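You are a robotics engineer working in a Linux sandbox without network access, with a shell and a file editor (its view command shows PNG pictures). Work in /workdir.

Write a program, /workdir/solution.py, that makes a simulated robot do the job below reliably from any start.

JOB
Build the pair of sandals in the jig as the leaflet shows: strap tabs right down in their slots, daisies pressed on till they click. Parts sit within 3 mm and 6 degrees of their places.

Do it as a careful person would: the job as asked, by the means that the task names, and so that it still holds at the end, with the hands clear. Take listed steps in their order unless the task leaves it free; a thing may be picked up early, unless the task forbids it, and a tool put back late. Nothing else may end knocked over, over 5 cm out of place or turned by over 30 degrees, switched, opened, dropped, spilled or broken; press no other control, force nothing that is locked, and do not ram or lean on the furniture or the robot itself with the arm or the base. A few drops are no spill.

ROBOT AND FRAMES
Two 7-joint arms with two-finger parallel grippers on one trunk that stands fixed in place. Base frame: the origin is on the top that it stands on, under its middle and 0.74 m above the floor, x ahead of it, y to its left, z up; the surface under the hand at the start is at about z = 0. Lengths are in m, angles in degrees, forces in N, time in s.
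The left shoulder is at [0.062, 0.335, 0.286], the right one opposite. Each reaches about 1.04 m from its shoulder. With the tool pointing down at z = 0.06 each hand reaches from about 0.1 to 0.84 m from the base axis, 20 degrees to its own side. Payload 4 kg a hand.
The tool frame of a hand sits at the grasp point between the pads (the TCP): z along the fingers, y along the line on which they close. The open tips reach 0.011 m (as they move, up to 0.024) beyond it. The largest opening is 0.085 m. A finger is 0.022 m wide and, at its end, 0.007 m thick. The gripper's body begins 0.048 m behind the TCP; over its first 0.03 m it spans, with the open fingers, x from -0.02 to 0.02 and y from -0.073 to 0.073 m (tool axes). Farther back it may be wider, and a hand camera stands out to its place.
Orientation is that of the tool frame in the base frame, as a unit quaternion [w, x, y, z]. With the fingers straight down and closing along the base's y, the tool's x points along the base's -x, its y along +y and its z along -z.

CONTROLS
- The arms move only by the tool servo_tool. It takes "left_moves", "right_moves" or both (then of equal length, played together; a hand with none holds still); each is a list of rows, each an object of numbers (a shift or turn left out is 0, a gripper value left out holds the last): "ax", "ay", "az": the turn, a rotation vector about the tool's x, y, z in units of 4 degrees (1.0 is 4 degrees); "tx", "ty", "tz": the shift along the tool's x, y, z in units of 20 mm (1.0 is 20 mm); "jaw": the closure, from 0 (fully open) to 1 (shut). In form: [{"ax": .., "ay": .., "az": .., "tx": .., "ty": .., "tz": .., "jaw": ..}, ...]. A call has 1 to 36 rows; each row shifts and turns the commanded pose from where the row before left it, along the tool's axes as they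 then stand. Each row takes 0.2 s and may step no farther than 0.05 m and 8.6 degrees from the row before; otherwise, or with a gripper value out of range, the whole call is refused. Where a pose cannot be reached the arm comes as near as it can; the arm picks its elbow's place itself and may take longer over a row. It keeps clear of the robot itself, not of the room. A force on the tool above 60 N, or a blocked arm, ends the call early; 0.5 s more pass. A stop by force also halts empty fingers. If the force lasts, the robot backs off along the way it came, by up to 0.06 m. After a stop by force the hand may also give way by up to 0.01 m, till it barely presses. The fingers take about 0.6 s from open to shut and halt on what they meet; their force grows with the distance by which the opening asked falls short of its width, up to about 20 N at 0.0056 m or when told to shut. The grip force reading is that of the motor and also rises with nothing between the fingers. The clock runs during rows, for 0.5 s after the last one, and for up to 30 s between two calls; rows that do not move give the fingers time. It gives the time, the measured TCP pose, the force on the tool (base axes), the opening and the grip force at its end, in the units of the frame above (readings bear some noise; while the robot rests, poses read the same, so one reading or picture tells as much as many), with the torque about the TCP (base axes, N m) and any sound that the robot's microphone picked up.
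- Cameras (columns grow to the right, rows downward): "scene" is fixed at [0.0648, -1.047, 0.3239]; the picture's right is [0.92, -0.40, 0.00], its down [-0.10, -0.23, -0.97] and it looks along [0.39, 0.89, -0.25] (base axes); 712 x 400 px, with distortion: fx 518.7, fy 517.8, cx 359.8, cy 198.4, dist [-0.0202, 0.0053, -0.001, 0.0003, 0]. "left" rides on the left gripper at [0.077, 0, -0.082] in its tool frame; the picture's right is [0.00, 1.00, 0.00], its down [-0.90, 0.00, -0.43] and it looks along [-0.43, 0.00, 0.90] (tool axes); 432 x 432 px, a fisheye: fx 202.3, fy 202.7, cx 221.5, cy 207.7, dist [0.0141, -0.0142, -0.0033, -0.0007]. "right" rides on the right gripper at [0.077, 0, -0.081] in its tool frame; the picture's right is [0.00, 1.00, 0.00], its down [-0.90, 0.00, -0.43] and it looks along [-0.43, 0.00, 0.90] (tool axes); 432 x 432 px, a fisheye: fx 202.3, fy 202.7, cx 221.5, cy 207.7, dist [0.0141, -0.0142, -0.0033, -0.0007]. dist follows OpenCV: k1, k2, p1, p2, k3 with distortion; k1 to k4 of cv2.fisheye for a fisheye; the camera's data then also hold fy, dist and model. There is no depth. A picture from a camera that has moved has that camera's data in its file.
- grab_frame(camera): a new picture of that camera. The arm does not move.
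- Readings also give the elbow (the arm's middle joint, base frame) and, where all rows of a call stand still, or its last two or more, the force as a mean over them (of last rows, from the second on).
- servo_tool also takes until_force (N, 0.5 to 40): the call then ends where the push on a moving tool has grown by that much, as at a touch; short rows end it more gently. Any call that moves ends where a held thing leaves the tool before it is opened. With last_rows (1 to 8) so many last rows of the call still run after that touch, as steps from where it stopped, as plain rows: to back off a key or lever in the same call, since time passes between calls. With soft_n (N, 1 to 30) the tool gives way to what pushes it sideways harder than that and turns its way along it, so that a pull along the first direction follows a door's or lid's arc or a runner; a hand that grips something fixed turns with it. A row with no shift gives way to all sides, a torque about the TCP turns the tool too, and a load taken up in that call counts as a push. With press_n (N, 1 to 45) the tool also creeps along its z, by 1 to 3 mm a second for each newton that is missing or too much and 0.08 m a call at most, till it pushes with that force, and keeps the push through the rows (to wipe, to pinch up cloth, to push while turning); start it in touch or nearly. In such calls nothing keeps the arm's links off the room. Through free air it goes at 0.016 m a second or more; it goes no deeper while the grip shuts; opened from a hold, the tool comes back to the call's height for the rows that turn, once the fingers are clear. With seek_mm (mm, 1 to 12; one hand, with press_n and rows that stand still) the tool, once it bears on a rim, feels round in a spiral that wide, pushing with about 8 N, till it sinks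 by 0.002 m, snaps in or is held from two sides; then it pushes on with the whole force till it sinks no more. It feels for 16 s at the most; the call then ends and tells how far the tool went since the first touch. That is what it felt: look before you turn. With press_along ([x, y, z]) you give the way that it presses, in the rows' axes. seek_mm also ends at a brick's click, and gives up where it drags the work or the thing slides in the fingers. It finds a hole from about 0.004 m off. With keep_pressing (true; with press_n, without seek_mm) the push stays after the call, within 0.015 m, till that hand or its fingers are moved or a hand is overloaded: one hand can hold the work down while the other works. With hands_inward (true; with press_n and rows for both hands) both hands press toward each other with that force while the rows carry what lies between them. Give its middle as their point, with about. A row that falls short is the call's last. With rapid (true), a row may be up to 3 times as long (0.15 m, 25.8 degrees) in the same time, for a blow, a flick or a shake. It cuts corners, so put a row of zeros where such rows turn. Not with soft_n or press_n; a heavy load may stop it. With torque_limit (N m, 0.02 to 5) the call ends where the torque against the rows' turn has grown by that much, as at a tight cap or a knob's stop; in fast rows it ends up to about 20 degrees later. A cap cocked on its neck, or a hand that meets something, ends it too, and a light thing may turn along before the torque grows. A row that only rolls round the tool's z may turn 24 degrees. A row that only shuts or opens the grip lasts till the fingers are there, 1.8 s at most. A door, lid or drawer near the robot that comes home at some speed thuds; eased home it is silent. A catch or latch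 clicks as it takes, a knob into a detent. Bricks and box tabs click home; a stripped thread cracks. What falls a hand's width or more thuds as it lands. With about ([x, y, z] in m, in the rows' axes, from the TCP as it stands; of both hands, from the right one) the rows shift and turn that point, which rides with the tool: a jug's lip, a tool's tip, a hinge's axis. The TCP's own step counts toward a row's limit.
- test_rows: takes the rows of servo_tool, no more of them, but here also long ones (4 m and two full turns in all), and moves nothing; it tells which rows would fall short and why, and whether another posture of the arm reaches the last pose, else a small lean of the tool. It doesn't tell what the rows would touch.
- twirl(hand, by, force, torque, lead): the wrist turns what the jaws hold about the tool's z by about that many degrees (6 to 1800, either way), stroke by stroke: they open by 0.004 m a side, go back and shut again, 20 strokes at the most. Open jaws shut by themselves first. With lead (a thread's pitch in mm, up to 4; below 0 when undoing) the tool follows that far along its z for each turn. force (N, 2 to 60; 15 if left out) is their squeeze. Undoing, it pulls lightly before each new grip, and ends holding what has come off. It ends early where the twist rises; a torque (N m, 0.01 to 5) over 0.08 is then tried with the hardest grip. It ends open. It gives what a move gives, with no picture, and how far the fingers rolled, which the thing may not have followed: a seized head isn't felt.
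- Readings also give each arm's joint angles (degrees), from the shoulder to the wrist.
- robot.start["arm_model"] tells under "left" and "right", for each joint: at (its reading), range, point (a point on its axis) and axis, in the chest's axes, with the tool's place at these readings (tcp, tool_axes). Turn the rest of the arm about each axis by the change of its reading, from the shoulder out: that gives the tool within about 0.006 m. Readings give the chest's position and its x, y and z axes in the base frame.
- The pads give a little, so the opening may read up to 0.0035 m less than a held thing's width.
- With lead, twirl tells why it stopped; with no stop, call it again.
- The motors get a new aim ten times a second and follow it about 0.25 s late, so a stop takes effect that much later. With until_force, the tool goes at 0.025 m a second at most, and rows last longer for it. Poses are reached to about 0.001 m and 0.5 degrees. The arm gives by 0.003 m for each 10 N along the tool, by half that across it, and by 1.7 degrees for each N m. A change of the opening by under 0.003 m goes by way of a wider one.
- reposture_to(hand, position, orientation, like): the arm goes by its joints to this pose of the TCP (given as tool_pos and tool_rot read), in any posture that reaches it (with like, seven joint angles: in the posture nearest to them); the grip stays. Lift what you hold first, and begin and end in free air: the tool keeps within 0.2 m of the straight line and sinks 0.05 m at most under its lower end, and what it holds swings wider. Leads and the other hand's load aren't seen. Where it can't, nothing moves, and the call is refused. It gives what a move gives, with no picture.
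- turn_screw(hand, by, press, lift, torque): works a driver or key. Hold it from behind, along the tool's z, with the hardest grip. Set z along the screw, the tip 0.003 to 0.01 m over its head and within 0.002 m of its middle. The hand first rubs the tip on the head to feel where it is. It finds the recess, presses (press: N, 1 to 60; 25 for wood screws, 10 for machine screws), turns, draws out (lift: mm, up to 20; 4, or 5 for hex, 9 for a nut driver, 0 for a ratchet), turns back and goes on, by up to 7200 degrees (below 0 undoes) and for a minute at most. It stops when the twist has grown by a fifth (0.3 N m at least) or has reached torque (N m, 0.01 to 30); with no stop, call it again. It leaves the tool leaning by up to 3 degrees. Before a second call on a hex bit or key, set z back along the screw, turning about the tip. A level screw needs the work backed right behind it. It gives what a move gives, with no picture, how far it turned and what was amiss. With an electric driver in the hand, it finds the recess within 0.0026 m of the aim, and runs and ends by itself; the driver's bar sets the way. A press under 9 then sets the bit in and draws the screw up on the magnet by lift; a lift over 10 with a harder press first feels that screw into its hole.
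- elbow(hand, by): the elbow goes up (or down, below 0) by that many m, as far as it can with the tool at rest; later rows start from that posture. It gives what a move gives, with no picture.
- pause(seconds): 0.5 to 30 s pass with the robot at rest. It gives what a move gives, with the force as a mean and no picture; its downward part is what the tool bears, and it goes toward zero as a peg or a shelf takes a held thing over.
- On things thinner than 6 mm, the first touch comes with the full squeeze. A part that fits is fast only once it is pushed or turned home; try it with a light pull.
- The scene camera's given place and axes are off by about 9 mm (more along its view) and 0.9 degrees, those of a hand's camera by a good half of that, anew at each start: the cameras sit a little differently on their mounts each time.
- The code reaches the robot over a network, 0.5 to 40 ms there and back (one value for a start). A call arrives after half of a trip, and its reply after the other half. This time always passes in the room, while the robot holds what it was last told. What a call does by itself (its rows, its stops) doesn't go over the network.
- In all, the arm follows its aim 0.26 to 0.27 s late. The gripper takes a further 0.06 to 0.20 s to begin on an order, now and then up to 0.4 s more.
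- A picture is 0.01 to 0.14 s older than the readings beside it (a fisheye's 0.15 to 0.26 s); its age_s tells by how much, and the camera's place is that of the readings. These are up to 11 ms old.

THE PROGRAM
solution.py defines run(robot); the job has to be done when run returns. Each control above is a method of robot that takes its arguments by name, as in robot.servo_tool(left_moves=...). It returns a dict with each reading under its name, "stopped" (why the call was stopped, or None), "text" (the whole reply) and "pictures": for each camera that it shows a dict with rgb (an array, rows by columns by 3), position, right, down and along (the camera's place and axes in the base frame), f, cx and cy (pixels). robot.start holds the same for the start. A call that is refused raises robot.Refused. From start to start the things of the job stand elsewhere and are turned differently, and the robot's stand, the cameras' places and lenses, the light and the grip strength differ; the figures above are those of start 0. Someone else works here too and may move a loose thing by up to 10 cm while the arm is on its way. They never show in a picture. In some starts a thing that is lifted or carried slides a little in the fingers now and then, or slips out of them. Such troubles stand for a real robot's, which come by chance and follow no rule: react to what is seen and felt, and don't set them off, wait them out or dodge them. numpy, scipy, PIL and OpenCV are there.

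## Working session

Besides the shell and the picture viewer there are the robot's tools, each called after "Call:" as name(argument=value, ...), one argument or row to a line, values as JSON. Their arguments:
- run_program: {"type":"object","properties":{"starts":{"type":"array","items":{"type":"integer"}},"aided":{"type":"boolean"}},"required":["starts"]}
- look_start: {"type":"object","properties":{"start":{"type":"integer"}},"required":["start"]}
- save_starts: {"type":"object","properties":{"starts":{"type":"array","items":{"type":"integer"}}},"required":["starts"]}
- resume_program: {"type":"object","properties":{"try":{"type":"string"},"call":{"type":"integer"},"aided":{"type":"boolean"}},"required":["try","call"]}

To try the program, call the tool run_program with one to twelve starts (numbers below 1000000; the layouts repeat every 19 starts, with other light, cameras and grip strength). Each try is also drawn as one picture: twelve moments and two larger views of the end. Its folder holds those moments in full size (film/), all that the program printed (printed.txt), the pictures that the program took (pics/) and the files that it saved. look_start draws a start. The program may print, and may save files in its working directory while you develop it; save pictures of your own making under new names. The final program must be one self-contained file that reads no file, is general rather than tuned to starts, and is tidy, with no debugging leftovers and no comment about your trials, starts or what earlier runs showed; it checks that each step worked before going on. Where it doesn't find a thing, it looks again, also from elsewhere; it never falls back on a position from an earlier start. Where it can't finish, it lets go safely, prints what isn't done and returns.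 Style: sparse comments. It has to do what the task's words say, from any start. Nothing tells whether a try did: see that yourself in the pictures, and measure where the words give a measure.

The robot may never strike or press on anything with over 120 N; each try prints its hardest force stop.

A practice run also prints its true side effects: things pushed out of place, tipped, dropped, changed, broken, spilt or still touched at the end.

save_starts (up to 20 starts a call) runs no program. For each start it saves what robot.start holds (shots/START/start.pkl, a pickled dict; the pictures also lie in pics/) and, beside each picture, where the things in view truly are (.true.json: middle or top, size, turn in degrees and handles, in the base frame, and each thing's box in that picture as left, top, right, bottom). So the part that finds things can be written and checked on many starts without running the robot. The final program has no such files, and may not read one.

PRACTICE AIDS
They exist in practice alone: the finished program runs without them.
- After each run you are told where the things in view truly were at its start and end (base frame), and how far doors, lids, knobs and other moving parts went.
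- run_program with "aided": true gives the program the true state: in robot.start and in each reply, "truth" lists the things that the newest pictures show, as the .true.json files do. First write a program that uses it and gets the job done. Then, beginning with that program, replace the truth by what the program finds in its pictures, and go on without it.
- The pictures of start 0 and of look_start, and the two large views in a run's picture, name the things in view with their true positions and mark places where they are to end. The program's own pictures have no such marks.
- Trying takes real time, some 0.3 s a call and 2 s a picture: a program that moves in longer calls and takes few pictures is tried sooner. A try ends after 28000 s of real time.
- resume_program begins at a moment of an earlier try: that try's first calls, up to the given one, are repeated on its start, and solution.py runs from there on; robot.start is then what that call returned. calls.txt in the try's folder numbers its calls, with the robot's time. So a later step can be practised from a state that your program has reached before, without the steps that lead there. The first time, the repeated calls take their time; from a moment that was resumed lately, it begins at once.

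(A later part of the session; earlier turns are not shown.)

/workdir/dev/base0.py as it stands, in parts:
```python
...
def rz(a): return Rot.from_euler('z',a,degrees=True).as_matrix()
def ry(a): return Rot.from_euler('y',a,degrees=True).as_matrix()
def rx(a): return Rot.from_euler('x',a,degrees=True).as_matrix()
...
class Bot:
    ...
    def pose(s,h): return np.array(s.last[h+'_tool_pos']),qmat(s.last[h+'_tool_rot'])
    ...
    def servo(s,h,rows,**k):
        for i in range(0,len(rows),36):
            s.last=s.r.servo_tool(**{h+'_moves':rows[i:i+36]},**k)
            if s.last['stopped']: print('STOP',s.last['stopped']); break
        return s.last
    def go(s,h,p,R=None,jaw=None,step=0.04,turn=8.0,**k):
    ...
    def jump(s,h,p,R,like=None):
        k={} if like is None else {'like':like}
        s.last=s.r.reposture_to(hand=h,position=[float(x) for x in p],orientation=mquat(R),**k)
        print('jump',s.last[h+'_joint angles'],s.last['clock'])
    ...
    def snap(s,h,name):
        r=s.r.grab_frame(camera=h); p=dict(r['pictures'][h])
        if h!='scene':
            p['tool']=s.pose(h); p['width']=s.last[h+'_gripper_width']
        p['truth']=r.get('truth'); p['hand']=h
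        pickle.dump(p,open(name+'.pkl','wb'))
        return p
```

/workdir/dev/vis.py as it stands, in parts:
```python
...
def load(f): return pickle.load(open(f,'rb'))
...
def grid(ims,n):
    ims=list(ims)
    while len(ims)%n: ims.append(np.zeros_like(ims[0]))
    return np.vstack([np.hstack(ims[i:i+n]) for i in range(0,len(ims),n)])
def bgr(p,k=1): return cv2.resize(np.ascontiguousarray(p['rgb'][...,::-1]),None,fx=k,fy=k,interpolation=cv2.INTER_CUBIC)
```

View /workdir/v/a.png

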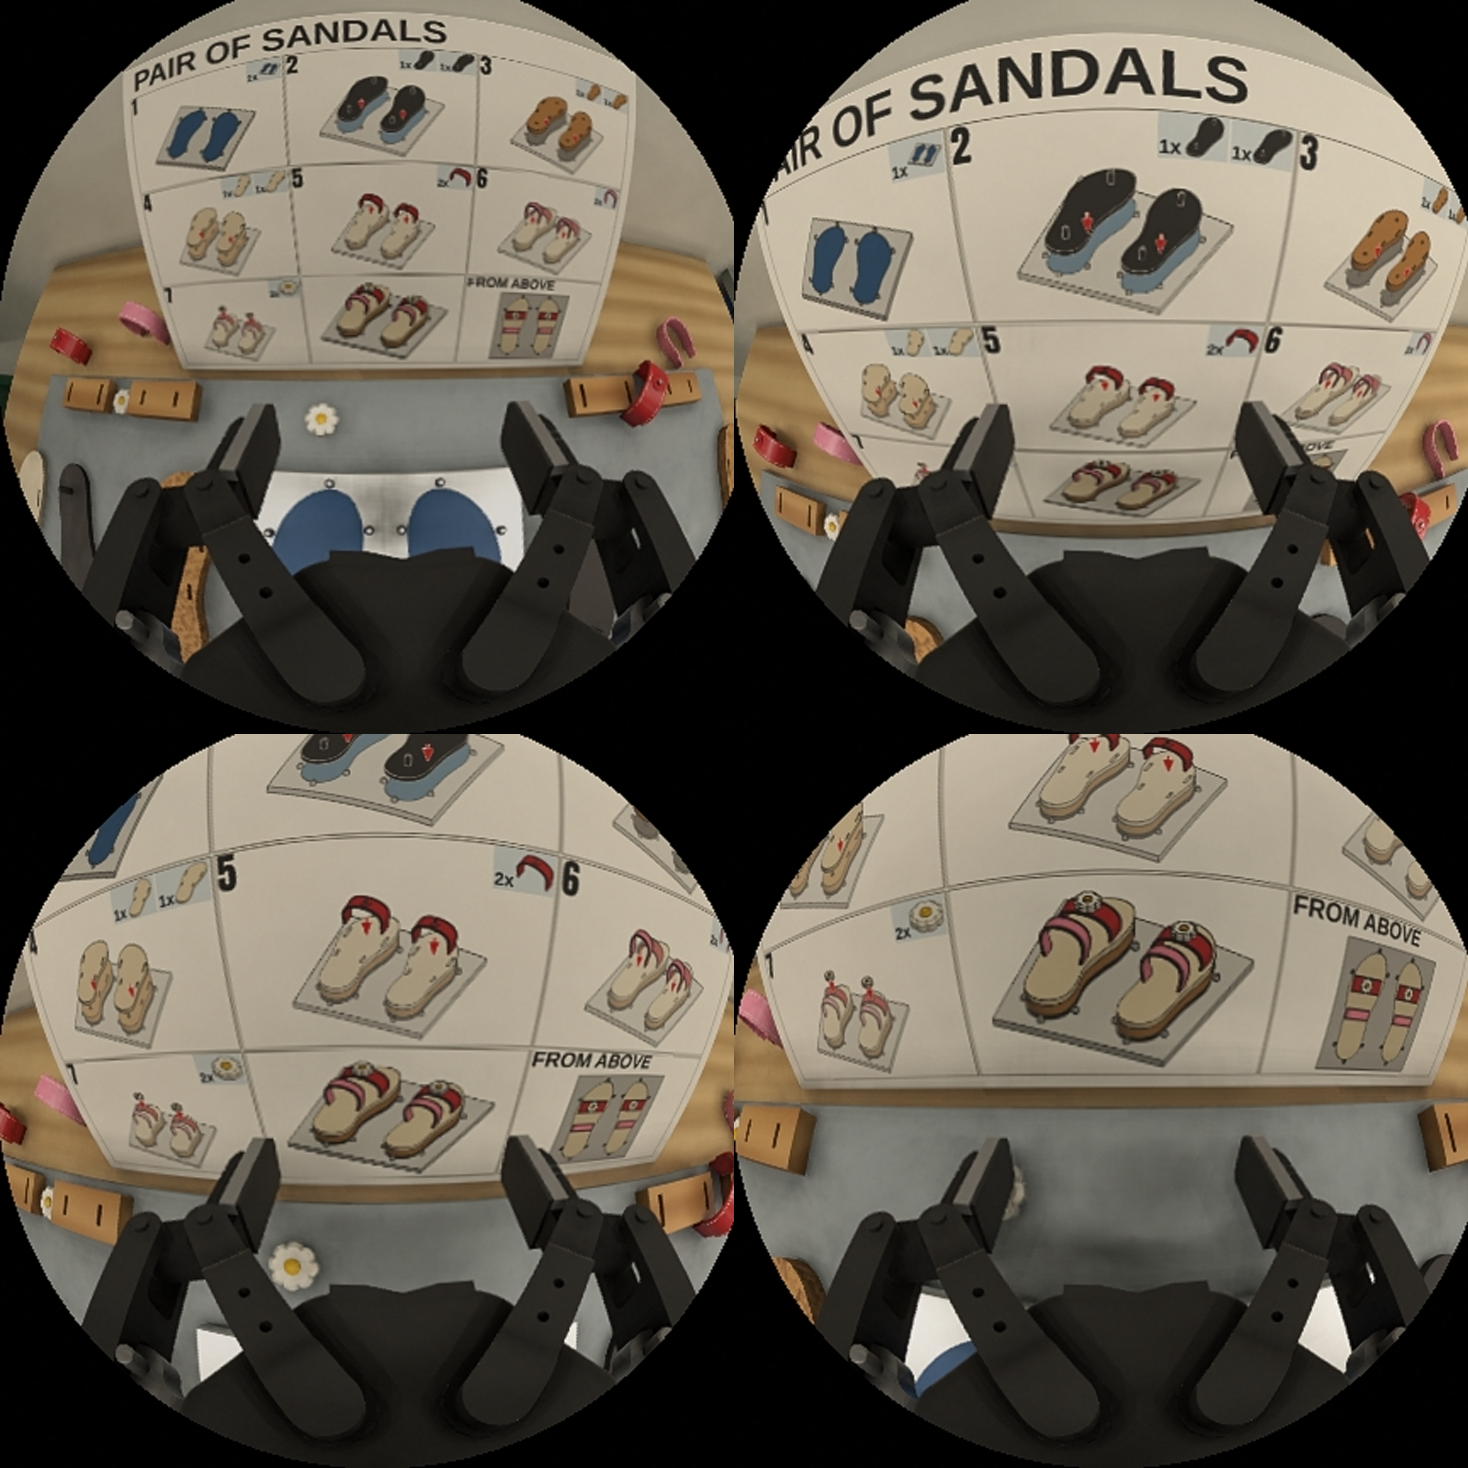

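```bash
cd /workdir; cat > dev/kin0.py <<'E'

class Chain:
    def __init__(s,m,chest):
        s.at=np.array(m['at']); s.lim=np.array(m['range']); s.pt=np.array(m['point'])+chest; s.ax=np.array(m['axis'])
        s.ax/=np.linalg.norm(s.ax,axis=1)[:,None]
        s.tcp=np.array(m['tcp'])+chest; s.R=np.array(m['tool_axes']).T
    def fk(s,q):
        R=np.eye(3);t=np.zeros(3);P=[];A=[]
        Rs=Rot.from_rotvec(s.ax*np.radians(q-s.at)[:,None]).as_matrix()
        for i in range(7):
            P.append(R@s.pt[i]+t);A.append(R@s.ax[i])
            t=t+R@(s.pt[i]-Rs[i]@s.pt[i]);R=R@Rs[i]
        return R@s.tcp+t,R@s.R,np.array(P),np.array(A)
E
cat dev/base0.py dev/kin0.py > /tmp/k.py; cat >> /tmp/k.py <<'E'
np.set_printoptions(precision=3,suppress=True)
for st in (0,5):
  d=pickle.load(open(f'shots/{st}/start.pkl','rb'))
  for h in ('left','right'):
    c=Chain(d['arm_model'][h],np.array(d['chest position']))
    for q in ([0]*7,[0,30,0,90,0,60,0],[30,30,0,90,0,60,20]):
        p,R,P,A=c.fk(np.array(q,float)); print(h,q,p,R[:,0],R[:,2])
        if q[1]==0 and st==0: print(P,A)
for st in range(19):
  d=pickle.load(open(f'shots/{st}/start.pkl','rb'))
  print(d['left_joint angles'],d['right_joint angles'],[(p['f'],p['cx'],p['cy']) for p in (d['pictures']['left'],d['pictures']['right'])])
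E
python3 /tmp/k.py
```

```text
left [0, 0, 0, 0, 0, 0, 0] [0.06  0.329 1.33 ] [-1. -0.  0.] [ 0. -0.  1.]
[[0.06  0.33  0.158]
 [0.06  0.335 0.286]
 [0.06  0.342 0.496]
 [0.06  0.335 0.707]
 [0.06  0.329 0.915]
 [0.06  0.329 1.021]
 [0.06  0.329 1.188]] [[ 0.  0. -1.]
 [ 0.  1.  0.]
 [ 0.  0.  1.]
 [-0.  1. -0.]
 [ 0.  0.  1.]
 [-0.  1. -0.]
 [ 0. -0.  1.]]
left [0, 30, 0, 90, 0, 60, 0] [0.542 0.329 0.184] [ 1. -0. -0.] [-0.  0. -1.]
left [30, 30, 0, 90, 0, 60, 20] [0.477 0.088 0.184] [ 0.643 -0.766 -0.   ] [-0.  0. -1.]
right [0, 0, 0, 0, 0, 0, 0] [ 0.06  -0.329  1.331] [-1.  0.  0.] [0. 0. 1.]
[[ 0.06  -0.33   0.158]
 [ 0.06  -0.335  0.286]
 [ 0.06  -0.342  0.496]
 [ 0.06  -0.335  0.707]
 [ 0.06  -0.329  0.915]
 [ 0.06  -0.329  1.021]
 [ 0.06  -0.329  1.188]] [[ 0.  0.  1.]
 [-0.  1.  0.]
 [ 0. -0. -1.]
 [ 0.  1. -0.]
 [-0. -0. -1.]
 [ 0.  1. -0.]
 [-0. -0. -1.]]
right [0, 30, 0, 90, 0, 60, 0] [ 0.542 -0.329  0.184] [ 1. -0. -0.] [-0. -0. -1.]
right [30, 30, 0, 90, 0, 60, 20] [ 0.477 -0.088  0.184] [ 0.643  0.766 -0.   ] [-0. -0. -1.]
left [0, 0, 0, 0, 0, 0, 0] [0.06  0.329 1.331] [-1.  0.  0.] [0. 0. 1.]
left [0, 30, 0, 90, 0, 60, 0] [0.542 0.328 0.184] [ 1. -0. -0.] [-0.  0. -1.]
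left [30, 30, 0, 90, 0, 60, 20] [0.477 0.087 0.184] [ 0.643 -0.766 -0.   ] [ 0.  0. -1.]
right [0, 0, 0, 0, 0, 0, 0] [ 0.06  -0.329  1.331] [-1. -0.  0.] [ 0. -0.  1.]
right [0, 30, 0, 90, 0, 60, 0] [ 0.543 -0.329  0.184] [ 1. -0. -0.] [-0.  0. -1.]
right [30, 30, 0, 90, 0, 60, 20] [ 0.477 -0.088  0.184] [ 0.643  0.766 -0.   ] [-0. -0. -1.]
[26.0, 23.3, -26.5, 89.9, 10.8, 69.4, 125.6] [-50.9, 40.6, -92.5, 96.3, 40.7, 86.8, 135.0] [(202.3, 221.5, 207.7), (202.3, 221.5, 207.7)]
[-1.2, 15.5, -32.8, 86.7, 8.4, 80.3, 147.9] [-37.2, 38.1, -76.5, 94.6, 37.8, 78.0, 135.1] [(202.3, 221.5, 207.7), (202.3, 221.5, 207.7)]
[21.4, 37.2, -20.1, 55.7, 12.0, 88.8, 142.1] [33.6, 22.3, 74.2, 84.8, -21.4, 88.8, -140.1] [(202.3, 221.5, 207.7), (202.3, 221.5, 207.7)]
[20.9, 21.8, -17.0, 74.2, 6.3, 84.9, 142.7] [48.3, 25.8, 76.3, 92.6, -25.3, 81.6, -149.6] [(202.3, 221.5, 207.7), (202.3, 221.5, 207.7)]
[12.1, 23.3, -26.0, 87.5, 10.5, 71.7, 140.4] [-35.6, 33.0, -62.5, 85.9, 29.5, 79.0, 151.2] [(202.3, 221.5, 207.7), (202.3, 221.5, 207.7)]
[31.9, 40.6, -5.8, 40.6, 3.7, 98.9, 144.2] [113.0, -37.8, 75.4, 97.0, 36.4, 93.2, 141.2] [(202.3, 221.5, 207.7), (202.3, 221.5, 207.7)]
[28.7, 41.9, -16.4, 43.3, 10.9, 95.9, 140.0] [-1.4, 7.7, 31.8, 93.9, -4.1, 79.6, -146.3] [(202.3, 221.5, 207.7), (202.3, 221.5, 207.7)]
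[21.0, 43.3, -21.2, 50.5, 14.3, 88.2, 142.7] [47.9, 19.4, 82.1, 89.9, -19.3, 87.4, -145.3] [(202.3, 221.5, 207.7), (202.3, 221.5, 207.7)]
[55.1, 26.9, 5.5, 62.2, -2.5, 90.9, 129.7] [20.3, 16.6, 54.0, 91.0, -13.6, 79.3, -144.9] [(202.3, 221.5, 207.7), (202.3, 221.5, 207.7)]
[42.8, 21.7, -4.2, 85.9, 1.6, 72.5, 132.7] [7.9, 14.0, 37.4, 99.5, -9.0, 69.5, -148.1] [(202.3, 221.5, 207.7), (202.3, 221.5, 207.7)]
[43.1, 21.8, -4.2, 85.0, 1.6, 73.3, 132.6] [7.1, 9.7, 39.7, 98.2, -6.5, 74.5, -146.0] [(202.3, 221.5, 207.7), (202.3, 221.5, 207.7)]
[52.9, 24.7, 6.0, 79.7, -2.6, 75.6, 133.2] [-11.1, 24.0, 32.5, 75.1, -12.7, 84.4, -137.5] [(202.3, 221.5, 207.7), (202.3, 221.5, 207.7)]
[13.3, 34.4, -28.1, 59.9, 15.5, 88.9, 142.7] [38.1, 28.9, 70.8, 84.4, -27.3, 85.8, -147.5] [(202.3, 221.5, 207.7), (202.3, 221.5, 207.7)]
[24.5, 40.8, -22.7, 47.4, 14.6, 93.9, 139.0] [108.2, -43.6, 69.1, 103.4, 40.2, 94.1, 137.5] [(202.3, 221.5, 207.7), (202.3, 221.5, 207.7)]
[37.8, 44.7, 3.5, 33.0, -2.5, 102.4, 144.2] [-11.5, 21.9, 32.3, 75.3, -11.5, 86.0, -137.2] [(202.3, 221.5, 207.7), (202.3, 221.5, 207.7)]
[-6.8, 13.7, -36.8, 85.9, 8.2, 83.1, 149.8] [-27.6, 26.7, -54.6, 92.0, 22.5, 73.1, 149.2] [(202.3, 221.5, 207.7), (202.3, 221.5, 207.7)]
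[39.5, 45.7, 3.7, 38.0, -2.6, 96.3, 142.8] [-21.2, 25.2, 20.9, 83.0, -9.1, 73.4, -137.1] [(202.3, 221.5, 207.7), (202.3, 221.5, 207.7)]
[43.9, 22.7, -3.9, 84.8, 1.6, 72.6, 132.0] [31.1, 22.9, 53.1, 96.7, -19.3, 70.2, -153.4] [(202.3, 221.5, 207.7), (202.3, 221.5, 207.7)]
[5.6, 19.5, -29.7, 87.5, 9.8, 75.5, 143.6] [-39.9, 39.8, -83.3, 92.5, 39.8, 83.7, 133.5] [(202.3, 221.5, 207.7), (202.3, 221.5, 207.7)]
```

```bash
cd /workdir; python3 -c "
import sys;sys.path.insert(0,'dev')
from vis import *
ims=[cv2.imread(f'shots/{s}/pics/000_right.png')[:300] for s in range(1,19)]
cv2.imwrite('v/a.png',grid(ims[:16],4))
"
```

```text
(no output)
```

View /workdir/v/a.png

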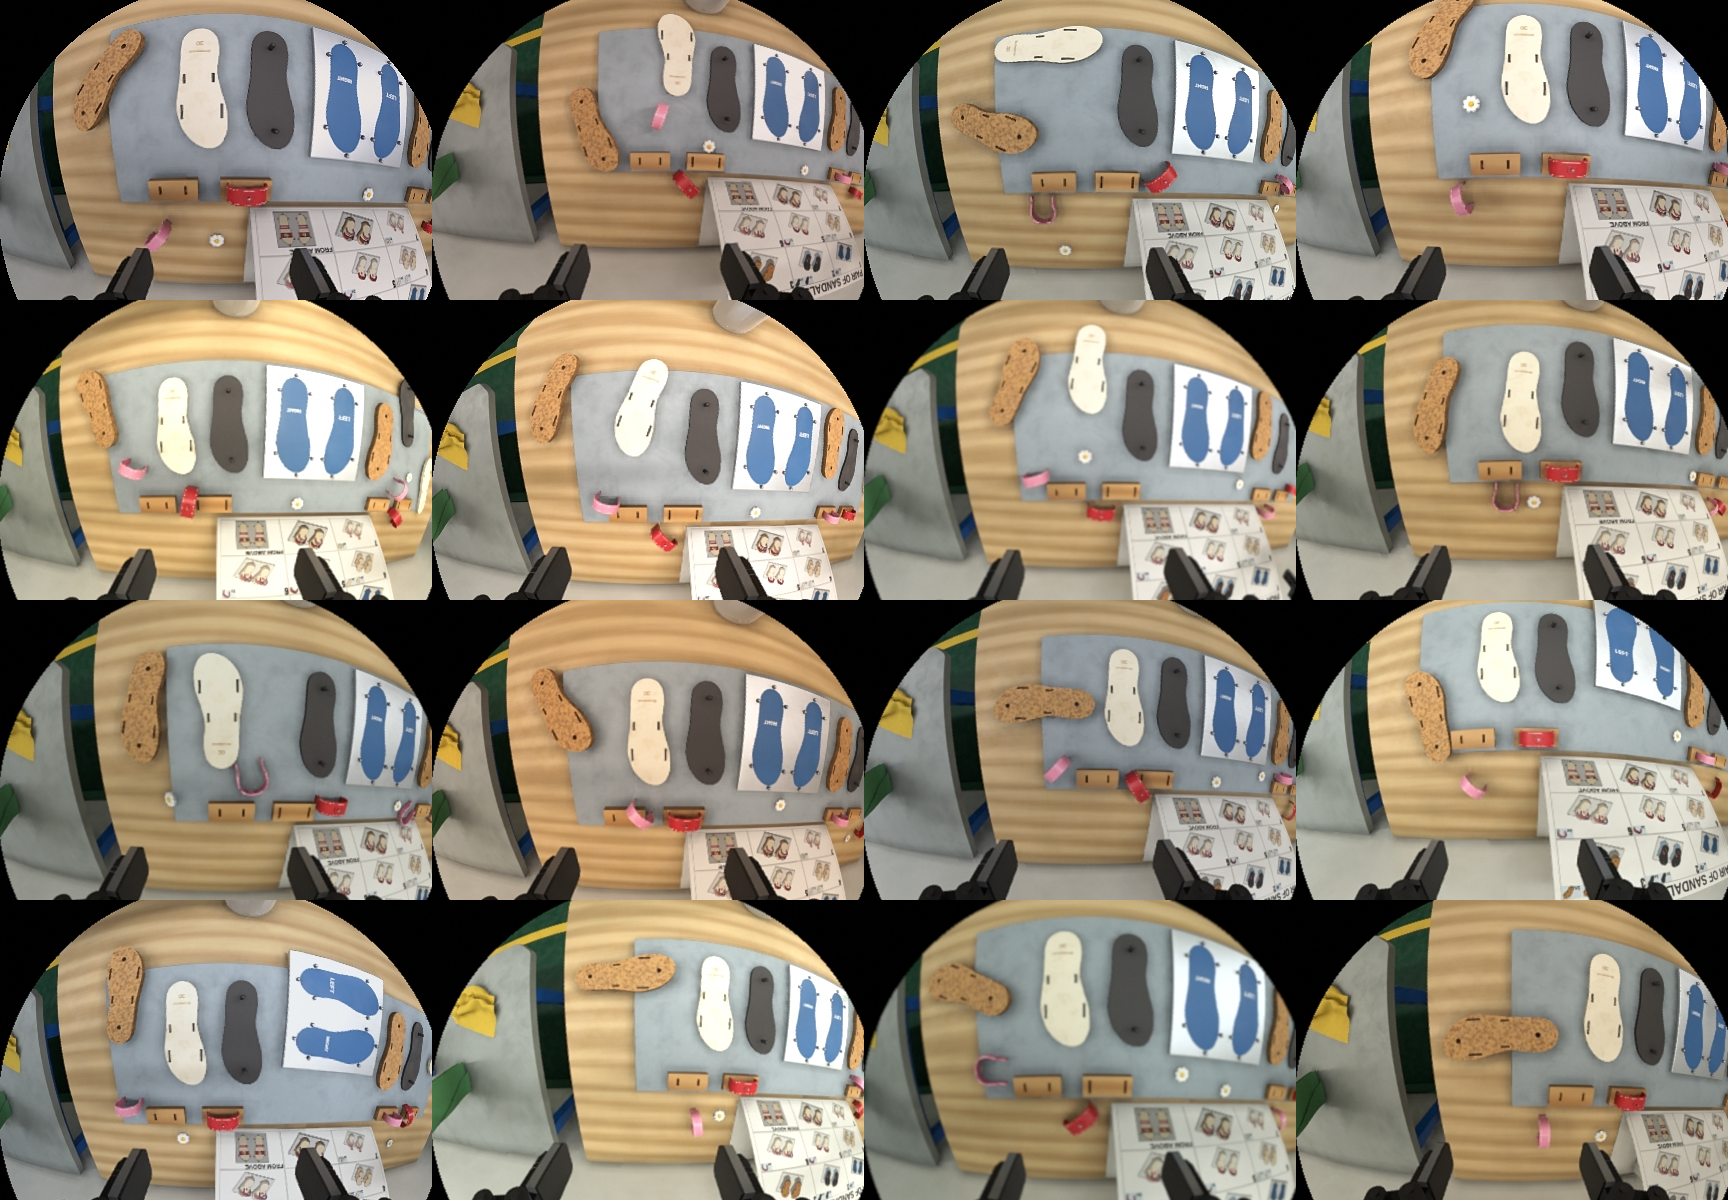

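```bash
cd /workdir; cat >> dev/kin0.py <<'E'
    def ik(s,p,R,q3=0.0):
        az=np.degrees(np.arctan2(*(p-R[:,2]*0.31-s.pt[0])[1::-1]))
        q=np.array([az*s.ax[0,2],25,q3,95,0,60,0.]); free=[0,1,3,4,5,6]
        _,R0,_,A=s.fk(q)
        q[6]=np.degrees(Rot.from_matrix(R@R0.T).as_rotvec()@A[6])
        for _ in range(40):
            p0,R0,P,A=s.fk(q)
            e=np.r_[p-p0,0.3*Rot.from_matrix(R@R0.T).as_rotvec()]
            if np.linalg.norm(e)<1e-4: 
                return (q+180)%360-180
            J=np.hstack([np.cross(A,p0-P),0.3*A]).T[:,free]
            d=np.degrees(np.linalg.solve(J.T@J+1e-5*np.eye(6),J.T@e))
            q[free]+=d*min(1,25/np.abs(d).max())
        return None
OUT=np.diag([1.,-1,-1])
CAM=np.array([0.077,0,-0.082])
def tool(yaw,pitch=0,roll=0): return rz(yaw)@OUT@ry(pitch)@rx(roll)
def chains(robot): return {h:Chain(robot.start['arm_model'][h],np.array(robot.start['chest position'])) for h in ('left','right')}
def home(b,C):
    for h,sg in (('left',1),('right',-1)):
        p,R=b.pose(h)
        b.go(h,[0.40,p[1],0.36])
        p=np.array([0.38,0.33*sg,0.3]);R=tool(0)
        b.jump(h,p,R,[float(x) for x in C[h].ik(p,R)])
E
cat > dev/e2.py <<'E'
def run(robot):
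    b=Bot(robot); C=chains(robot); home(b,C)
    h='right'
    def st(t):
        print(t,b.last[h+'_tool_pos'],b.last[h+'_tool_rot'],b.last[h+'_wrist_force'],b.last['clock'])
    st('after jump'); b.last=robot.pause(seconds=1); st('pause')
    b.servo(h,[{'ty':-2.0}]*3); st('moved 120 y')
    for i in range(3): b.last=robot.pause(seconds=0.5); st('pause')
    b.servo(h,[{'ty':2.0}]*3); st('moved back')
    for i in range(3): b.servo(h,[{}]); st('zero row')
    for i in range(4): b.servo(h,[{'ty':-0.025}]); st('0.5 mm')
    for i in range(4): b.servo(h,[{'tx':0.025}]); st('0.5 mm x')
    b.last=robot.pause(seconds=2); st('pause')
    def view(h,name,c,yaw,pitch=0,roll=0):
        R=tool(yaw,pitch,roll); p=np.array(c)-R@CAM
        q=C[h].ik(p,R)
        if q is None or q[3]>143 or abs(q[5])>115 or abs(q[6])>170: print('skip',name,q); return
        b.go(h,p,R); b.last=robot.pause(seconds=0.7); b.snap(h,name)
    def jig(h,y0):
        for i,(dx,dy,z,yaw,pi,ro) in enumerate([(0.1,0,0.3,0,0,0),(0.05,0.05,0.22,70,0,0),(0.05,0.0,0.15,100,0,0),(0.08,0,0.15,20,0,0),(0.06,-0.03,0.16,-70,0,0),(0.05,0,0.22,-60,20,0),(0.14,0,0.17,0,-20,0),(0.1,0.05,0.2,0,0,20)]):
            view(h,f'jig_{h}{i}',[0.286+dx,-0.11+dy,z],yaw+y0,pi,ro)
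    jig('right',20)
    def flat(h,name,x,y,yaw):
        for i,(dx,dy,z,yw,pi) in enumerate([(0.1,0,0.2,0,-15),(0.06,0,0.135,90,0),(0.0,0,0.135,150,0),(-0.04,0,0.135,160,10),(0.03,0.09,0.13,90,-20),(0.14,0,0.13,0,-20),(0.03,-0.09,0.13,-90,-20)]):
            view(h,f'{name}{i}',[x+dx,y+dy,z],yw+yaw,pi)
        b.go(h,[0.38,y,0.15],tool(0))
    flat('right','rsole',0.294,-0.294,0)
    flat('right','rcork',0.303,-0.553,-30)
    b.go('right',[0.38,-0.45,0.2],tool(0))
    def orbit(h,name,c,specs):
        for i,(yaw,el,d,pi) in enumerate(specs):
            e=np.radians(el); cam=np.array(c)+rz(yaw)@np.array([np.cos(e),0,np.sin(e)])*d
            R=tool(yaw,pi); p=cam-R@CAM
            b.go(h,[p[0],p[1],0.13],R)
            view(h,f'{name}{i}',cam,yaw,pi)
            b.go(h,[p[0],p[1],0.13],R)
    orbit('right','lying',[0.525,-0.489,0.01],[(-90,90,0.16,0),(-170,90,0.10,0),(-170,60,0.13,0),(-90,55,0.14,0)])
    b.go('right',[0.38,-0.45,0.2],tool(0))
    b.go('left',[0.36,0.1,0.25],tool(-40))
    jig('left',-50)
    b.go('left',[0.38,0.2,0.2],tool(0))
    flat('left','lbed',0.28,0.338,0)
    orbit('left','toe',[0.521,0.297,0.03],[(-15,20,0.11,-45),(-15,45,0.12,-15),(30,50,0.13,-10),(75,25,0.13,-35),(75,90,0.125,10),(150,50,0.13,-10)])
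    b.go('left',[0.45,0.25,0.2],tool(70))
    orbit('left','inst',[0.541,0.153,0.035],[(75,90,0.135,10),(75,50,0.15,0),(135,45,0.13,-10)])
    b.go('left',[0.40,0.1,0.2],tool(90))
    orbit('left','daisy',[0.447,-0.056,0.014],[(100,90,0.10,0),(110,50,0.12,-5)])
E
cat dev/base0.py dev/kin0.py dev/e2.py > solution.py
```

```text
(no output)
```

Call:
run_program(
  starts=[0],
  aided=true,
)

```text
start 0: the program ran to its end; ended at 266 s after 211 calls; force stops 2, the hardest at 73 N; side effects: none; picture: runs/004_start0/film.png
truly, at the start (base frame, m): sandal jig middle [0.286, -0.11, 0.019], turned -90.0 degrees; left rubber sole middle [0.28, 0.228, 0.023], turned 98.0 degrees; left cork platform middle [0.294, 0.074, 0.017], turned -90.0 degrees; left footbed middle [0.28, 0.338, 0.014], turned -91.0 degrees; toe strap middle [0.521, 0.297, 0.026], turned 75.0 degrees; instep strap middle [0.541, 0.153, 0.031], turned 75.0 degrees; right rubber sole middle [0.294, -0.294, 0.023], turned -90.0 degrees; right cork platform middle [0.303, -0.553, 0.017], turned -99.0 degrees; right footbed middle [0.223, -0.402, 0.014], turned -89.0 degrees; toe strap middle [0.455, -0.378, 0.035], turned 142.0 degrees; instep strap middle [0.525, -0.489, 0.01], turned 110.0 degrees; daisy middle [0.456, 0.169, 0.014], turned 64.0 degrees; daisy middle [0.447, -0.056, 0.014], turned -49.0 degrees; sandal board middle [0.324, -0.11, 0.013], turned -90.0 degrees; sandal leaflet middle [0.594, -0.11, 0.133], turned -90.0 degrees
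truly, at the end (base frame, m): sandal jig middle [0.286, -0.11, 0.019], turned -90.0 degrees; left rubber sole middle [0.28, 0.228, 0.023], turned 98.0 degrees; left cork platform middle [0.294, 0.074, 0.017], turned -90.0 degrees; left footbed middle [0.28, 0.338, 0.014], turned -91.0 degrees; toe strap middle [0.521, 0.297, 0.026], turned 75.0 degrees; instep strap middle [0.566, 0.218, 0.031], turned 56.0 degrees; right rubber sole middle [0.264, -0.29, 0.023], turned -85.0 degrees; right cork platform middle [0.303, -0.553, 0.017], turned -99.0 degrees; right footbed middle [0.223, -0.402, 0.014], turned -89.0 degrees; toe strap middle [0.456, -0.378, 0.035], turned 142.0 degrees; instep strap middle [0.525, -0.489, 0.01], turned 110.0 degrees; daisy middle [0.447, -0.056, 0.014], turned -49.0 degrees; sandal leaflet middle [0.574, -0.091, 0.138], turned -100.0 degrees; sandal board middle [0.324, -0.11, 0.013], turned -90.0 degrees
the commanded pose is now the measured one
go left [0.5251 0.0935 0.0759] err [ 0.4 -6.5 43.2] [-1.89 -5.64 -0.21] F [-2.0, -0.3, 1.9] w 0.0861 [45.3, 38.9, 18.6, 90.1, -0.9, 49.4, -105.7] 241.9
go left [0.5251 0.0935 0.13  ] err [-0.8 -0.5 -0.6] [-0.31  0.22 -0.08] F [-2.6, -0.7, 1.4] w 0.0854 [42.2, 40.8, 17.2, 83.3, -2.2, 59.7, -102.6] 243.9
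go left [0.546  0.1718 0.13  ] err [0.8 2.4 1. ] [ 0.39 -0.13  0.05] F [-0.3, -0.2, 0.9] w 0.0854 [25.6, 37.3, 12.6, 88.3, -8.8, 55.4, -85.6] 245.0
go left [0.546  0.1718 0.0679] err [-0.5  1.3 -2.9] [-0.05  0.25  0.21] F [-0.2, -0.6, 0.2] w 0.0852 [24.6, 43.1, 11.3, 91.6, -10.8, 46.7, -84.0] 246.0
go left [0.546  0.1718 0.13  ] err [ 1.2 -1.   1.2] [0.02 0.16 0.14] F [-0.4, -0.1, -0.1] w 0.0852 [25.7, 37.6, 12.8, 87.8, -9.4, 55.9, -85.4] 248.4
go left [0.5397 0.1543 0.13  ] err [-0.6 -0.9  1.2] [ 0.02 -0.07 -0.09] F [0.4, 0.6, -0.3] w 0.0852 [33.9, 33.5, 24.9, 99.4, -27.2, 44.0, -129.8] 250.5
go left [0.5397 0.1543 0.0595] err [-1.5  0.8  0.9] [ 0.13 -0.13 -0.23] F [0.4, 1.3, 0.4] w 0.0852 [30.5, 40.1, 20.2, 103.0, -32.7, 33.9, -123.9] 251.5
go left [0.5397 0.1543 0.13  ] err [-0.3  0.4  0.6] [-0.39  0.24  0.38] F [1.1, 0.9, -0.8] w 0.0852 [32.9, 33.5, 24.0, 99.3, -27.1, 44.1, -130.1] 253.9
go left [0.4 0.1 0.2] err [ 1.1  1.2 -4.6] [ 0.08 -0.24 -0.32] F [-0.4, 0.1, 0.0] w 0.0852 [47.2, 20.9, 18.0, 103.6, -7.4, 56.5, -116.0] 255.8
go left [ 0.4604 -0.1318  0.13  ] err [ 2.1 -4.   2.2] [ 0.29  0.35 -0.02] F [-1.3, 0.6, 0.2] w 0.0852 [56.9, 50.9, 17.9, 61.0, -14.7, 70.6, -140.3] 257.7
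STOP stopped in row 3 (left hand): the force on the tool passed its limit at 73 N (the readings are from after the stop); the commanded pose is now the measured one
go left [ 0.4604 -0.1318  0.032 ] err [-0.6 -9.6 51.6] [-1.66 -6.08  1.05] F [-2.6, 0.7, 2.3] w 0.0857 [61.5, 50.8, 19.9, 72.2, -14.6, 54.2, -142.3] 259.0
go left [ 0.4604 -0.1318  0.13  ] err [ 0.7  0.  -2.8] [-0.44  0.37 -0.34] F [-1.1, -1.0, -0.3] w 0.0852 [56.9, 50.2, 18.0, 63.4, -15.4, 68.4, -139.1] 261.2
go left [ 0.4493 -0.0623  0.13  ] err [-0.3 -1.8  2.1] [ 0.1  -0.25 -0.01] F [-1.0, -0.9, -0.5] w 0.0852 [55.8, 39.9, 19.8, 84.5, -18.2, 54.1, -140.5] 262.3
go left [ 0.4493 -0.0623  0.0309] err [ 0.1  0.4 11.9] [-0.1  -1.92  0.47] F [-10.7, 3.2, 21.4] w 0.0858 [55.4, 46.8, 17.9, 90.6, -21.8, 40.0, -137.7] 263.5
go left [ 0.4493 -0.0623  0.13  ] err [  4.7   1.2 -12.2] [-0.06  2.1  -0.2 ] F [-1.4, -0.7, 0.7] w 0.0852 [53.4, 42.1, 18.9, 82.9, -20.1, 55.6, -138.1] 265.9
```

```bash
cd /workdir; head -26 runs/004*/printed.txt; grep -E "skip|STOP" runs/004*/printed.txt
```

```text
go left [0.4    0.0201 0.36  ] err [-1.1 -3.4 -1.5] [-0.11  0.    0.  ] F [0.2, 0.9, 0.5] w 0.0853 [25.6, 22.7, -27.2, 71.1, 10.1, 88.4, 128.8] 1.2
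jump [2.1, 2.7, 2.4, 105.2, -0.1, 72.0, 0.2] 8.4
go right [ 0.4    -0.3205  0.36  ] err [-0.6 -1.1  2.1] [ 0.   -0.23  0.  ] F [-0.6, 0.2, 0.4] w 0.0852 [-58.5, 34.4, -102.1, 91.2, 33.9, 95.6, 137.9] 9.5
jump [-9.2, 3.2, -9.7, 104.7, 0.8, 72.2, -0.8] 17.2
after jump [0.3802, -0.33, 0.2999] [0.002, 1.0, -0.001, -0.001] [-0.3, 0.5, 0.6] 17.2
pause [0.3802, -0.33, 0.2999] [0.002, 1.0, -0.001, -0.001] [0.6, 0.4, 0.6] 18.7
moved 120 y [0.38, -0.2085, 0.3005] [0.003, 1.0, -0.001, -0.001] [0.0, 1.0, 0.2] 19.8
pause [0.3798, -0.2091, 0.3003] [0.002, 1.0, -0.001, -0.001] [-0.7, -1.1, -0.3] 20.9
pause [0.3799, -0.2091, 0.3003] [0.002, 1.0, -0.001, -0.001] [0.0, -0.5, 0.2] 21.9
pause [0.3799, -0.2091, 0.3003] [0.002, 1.0, -0.001, -0.001] [0.5, 0.2, -0.2] 22.9
moved back [0.3779, -0.3282, 0.2999] [-0.002, 1.0, 0.0, 0.0] [-0.2, 0.3, 0.5] 24.1
zero row [0.378, -0.3278, 0.3001] [0.0, 1.0, 0.0, 0.0] [0.2, -0.5, 0.2] 24.8
zero row [0.378, -0.3278, 0.3] [0.0, 1.0, 0.0, 0.0] [1.0, -0.1, 0.3] 25.6
zero row [0.378, -0.3278, 0.3001] [0.0, 1.0, 0.0, 0.0] [-0.8, -0.2, -1.0] 26.4
0.5 mm [0.3791, -0.3281, 0.2999] [0.0, 1.0, 0.0, 0.0] [0.0, -0.9, -0.2] 27.1
0.5 mm [0.3792, -0.3283, 0.2987] [0.0, 1.0, 0.0, 0.0] [0.2, -0.1, -0.5] 27.9
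0.5 mm [0.3805, -0.3276, 0.2997] [0.0, 1.0, 0.001, 0.0] [0.2, 0.0, -0.3] 28.6
0.5 mm [0.3795, -0.3272, 0.2995] [0.0, 1.0, 0.001, 0.0] [-0.1, 0.0, 0.5] 29.4
0.5 mm x [0.3804, -0.3277, 0.2997] [0.0, 1.0, 0.0, 0.0] [-0.2, 0.0, 0.2] 30.1
0.5 mm x [0.3804, -0.3276, 0.2997] [0.0, 1.0, 0.0, 0.0] [0.5, 0.1, -0.9] 30.9
0.5 mm x [0.3817, -0.327, 0.2997] [0.0, 1.0, 0.001, 0.0] [0.4, -0.3, -0.2] 31.6
0.5 mm x [0.3827, -0.3277, 0.2995] [0.0, 1.0, 0.0, 0.0] [0.5, 0.4, -0.8] 32.4
pause [0.3826, -0.3277, 0.2995] [0.0, 1.0, 0.0, 0.0] [0.4, -0.1, 0.6] 34.9
go right [ 0.3136 -0.1363  0.218 ] err [ 0.7 -0.6 -1.2] [ 0.11  0.02 -0.08] F [-0.1, 0.3, -0.1] w 0.0852 [14.3, 9.6, -25.9, 115.4, 5.0, 56.0, -22.7] 36.8
go right [ 0.336 -0.137  0.138] err [-2.9  1.8  2.8] [-0.24  0.41  0.16] F [0.3, 0.2, 0.5] w 0.0852 [6.1, 22.7, -37.6, 119.6, 19.6, 44.3, 34.1] 40.4
go right [ 0.3745 -0.1767  0.068 ] err [-1.  -0.8 -3.2] [ 0.3  -0.17  0.51] F [0.7, -0.4, -0.4] w 0.0852 [-0.7, 34.7, -36.3, 122.9, 37.5, 33.3, 57.6] 43.1
skip rcork3 [-48.47887027  37.983376     0.         111.84260075  -0.41185894
skip lbed3 [   5.96280722   30.08424366    0.          135.30535311    5.84892944
STOP stopped in row 6 (left hand): the arm was blocked (forearm on something outside); the commanded pose is now the measured one
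STOP stopped in row 3 (left hand): the arm was blocked (forearm on something outside); the commanded pose is now the measured one
STOP stopped in row 2 (left hand): the arm was blocked (forearm on something outside); the commanded pose is now the measured one
STOP stopped in row 2 (left hand): the force on the tool passed its limit at 65 N (the readings are from after the stop); the commanded pose is now the measured one
STOP stopped in row 3 (left hand): the force on the tool passed its limit at 73 N (the readings are from after the stop); the commanded pose is now the measured one
```

View /workdir/runs/004_start0/film.png

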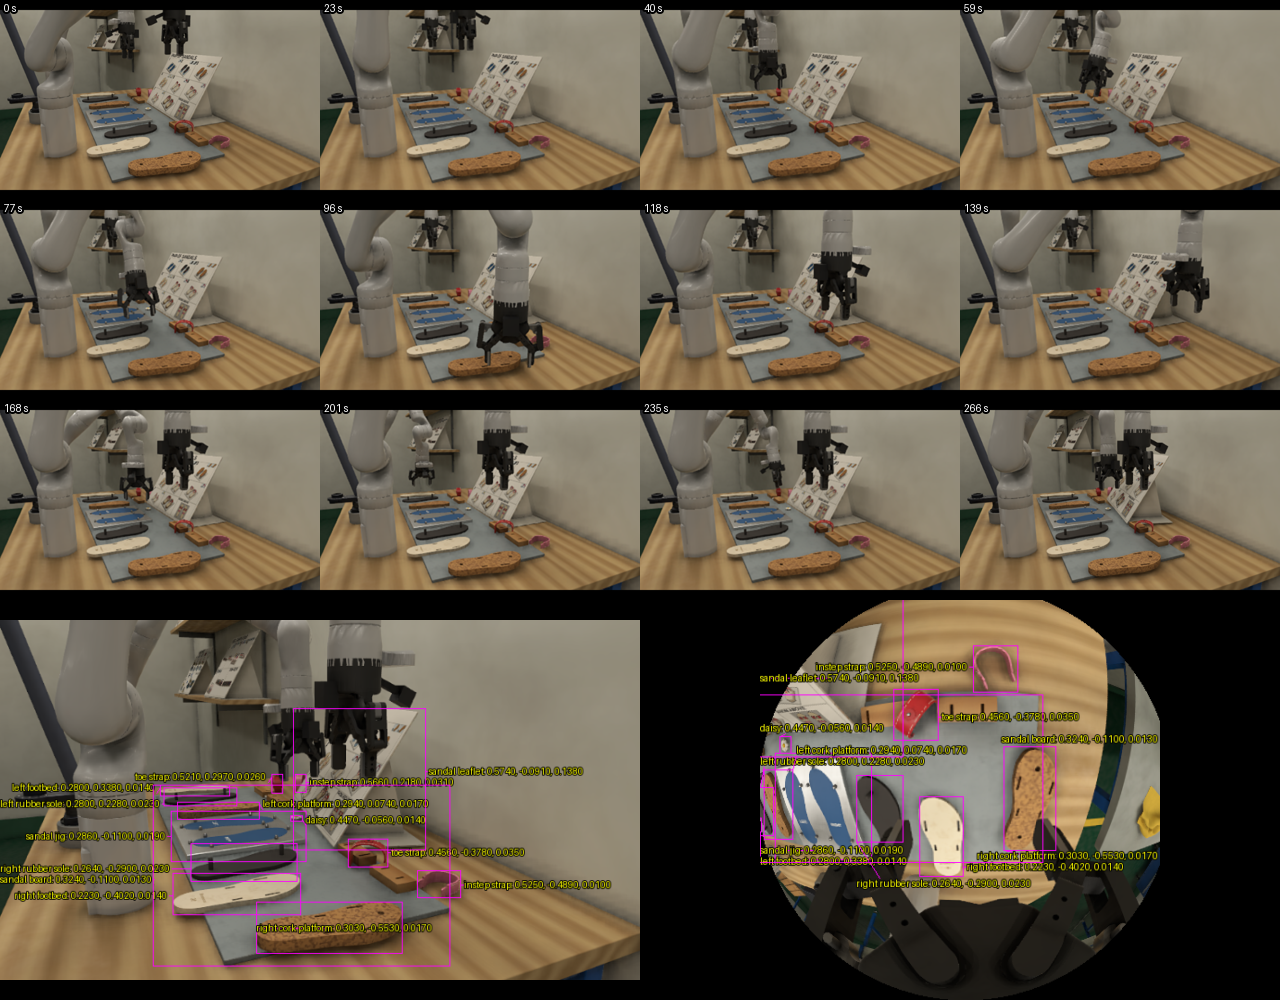

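```bash
cd /workdir; grep -B1 -A1 -E "blocked" runs/004*/printed.txt | cut -c1-220; python3 -c "
import sys;sys.path.insert(0,'dev')
from vis import *
d='runs/004_start0/'
cv2.imwrite('v/a.png',grid([bgr(load(d+n+'.pkl'),2)[60:520,210:670] for n in ['lying0','lying1','lying2','lying3','toe0','toe1','toe2','toe3','toe4','toe5','daisy0','daisy1']],4))
"
```

```text
go left [0.38  0.338 0.15 ] err [0.2 0.6 1.5] [0.34 0.   0.11] F [0.0, -0.3, -0.2] w 0.0853 [-13.3, 15.7, -14.3, 122.2, 6.1, 42.8, -5.1] 205.1
STOP stopped in row 6 (left hand): the arm was blocked (forearm on something outside); the commanded pose is now the measured one
go left [0.5122 0.2993 0.13  ] err [-40.8   6.7   6.4] [-1.85 -9.19  2.92] F [-0.8, -0.6, 0.0] w 0.0853 [2.3, 50.8, -7.3, 71.3, 7.8, 94.0, 1.1] 207.8
STOP stopped in row 3 (left hand): the arm was blocked (forearm on something outside); the commanded pose is now the measured one
go left [0.5122 0.2993 0.0641] err [-33.5   5.4  61.3] [-1.56 -7.73  2.26] F [-0.1, -0.8, 0.0] w 0.0853 [2.9, 53.6, -7.1, 68.3, 8.3, 95.5, 1.6] 208.7
STOP stopped in row 2 (left hand): the arm was blocked (forearm on something outside); the commanded pose is now the measured one
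go left [0.5122 0.2993 0.13  ] err [-36.    6.   -2.6] [-1.42 -7.16  2.12] F [0.9, -0.1, 0.3] w 0.0853 [2.9, 53.6, -7.1, 68.4, 8.3, 96.1, 1.7] 210.8
```

View /workdir/v/a.png

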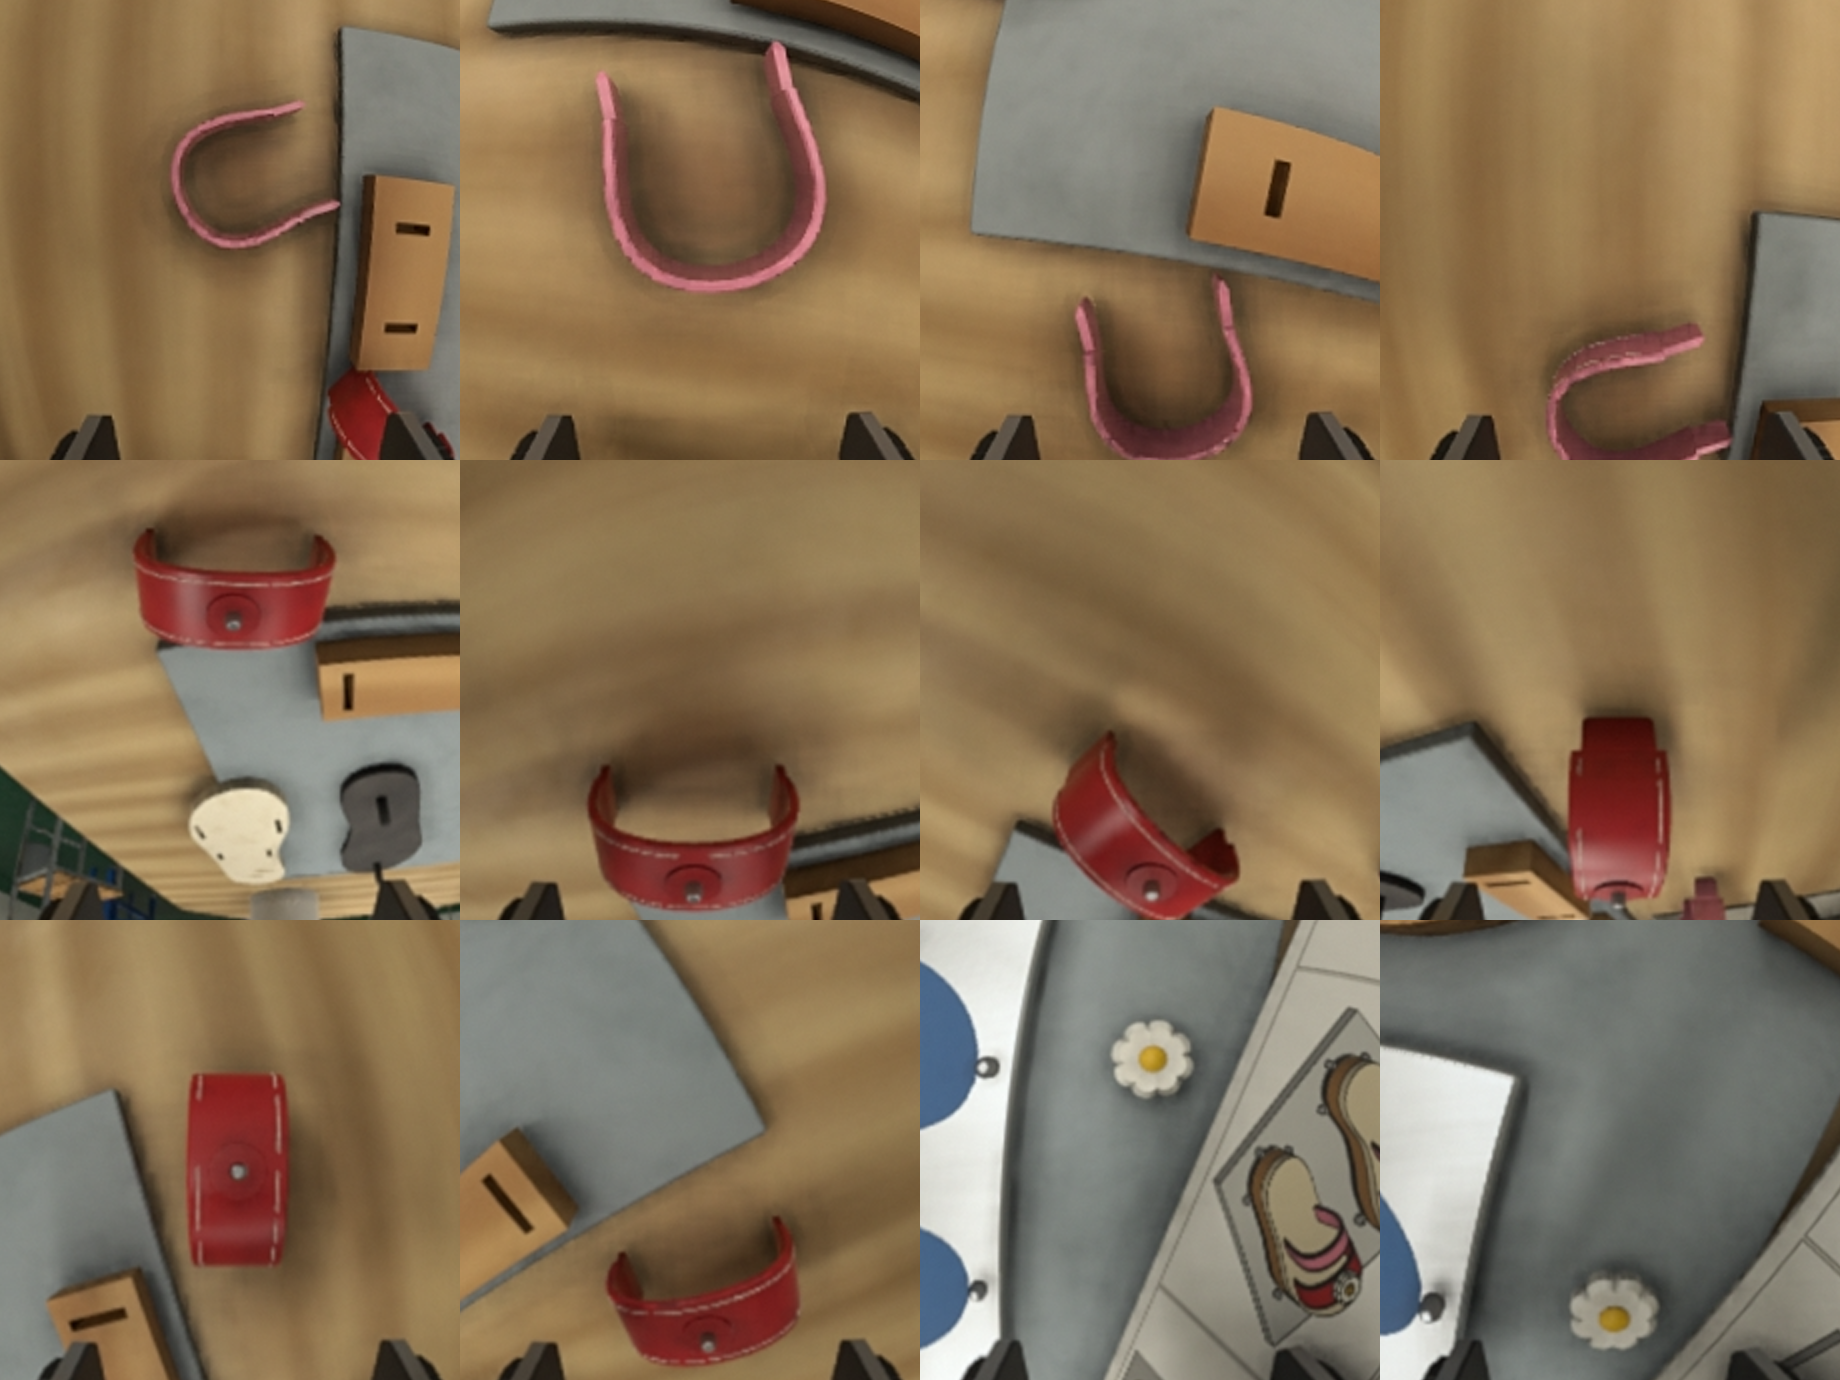

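```bash
cd /workdir; python3 -c "
import sys;sys.path.insert(0,'dev')
from vis import *
d='runs/004_start0/'
cv2.imwrite('v/a.png',grid([bgr(load(d+n+'.pkl'),1.6)[0:430,60:650] for n in ['jig_right0','jig_right2','jig_right6','rsole1','rsole4','rsole5','rcork1','rcork4','rcork5','lbed1','lbed4','lbed5']],3))
"
```

```text
(no output)
```

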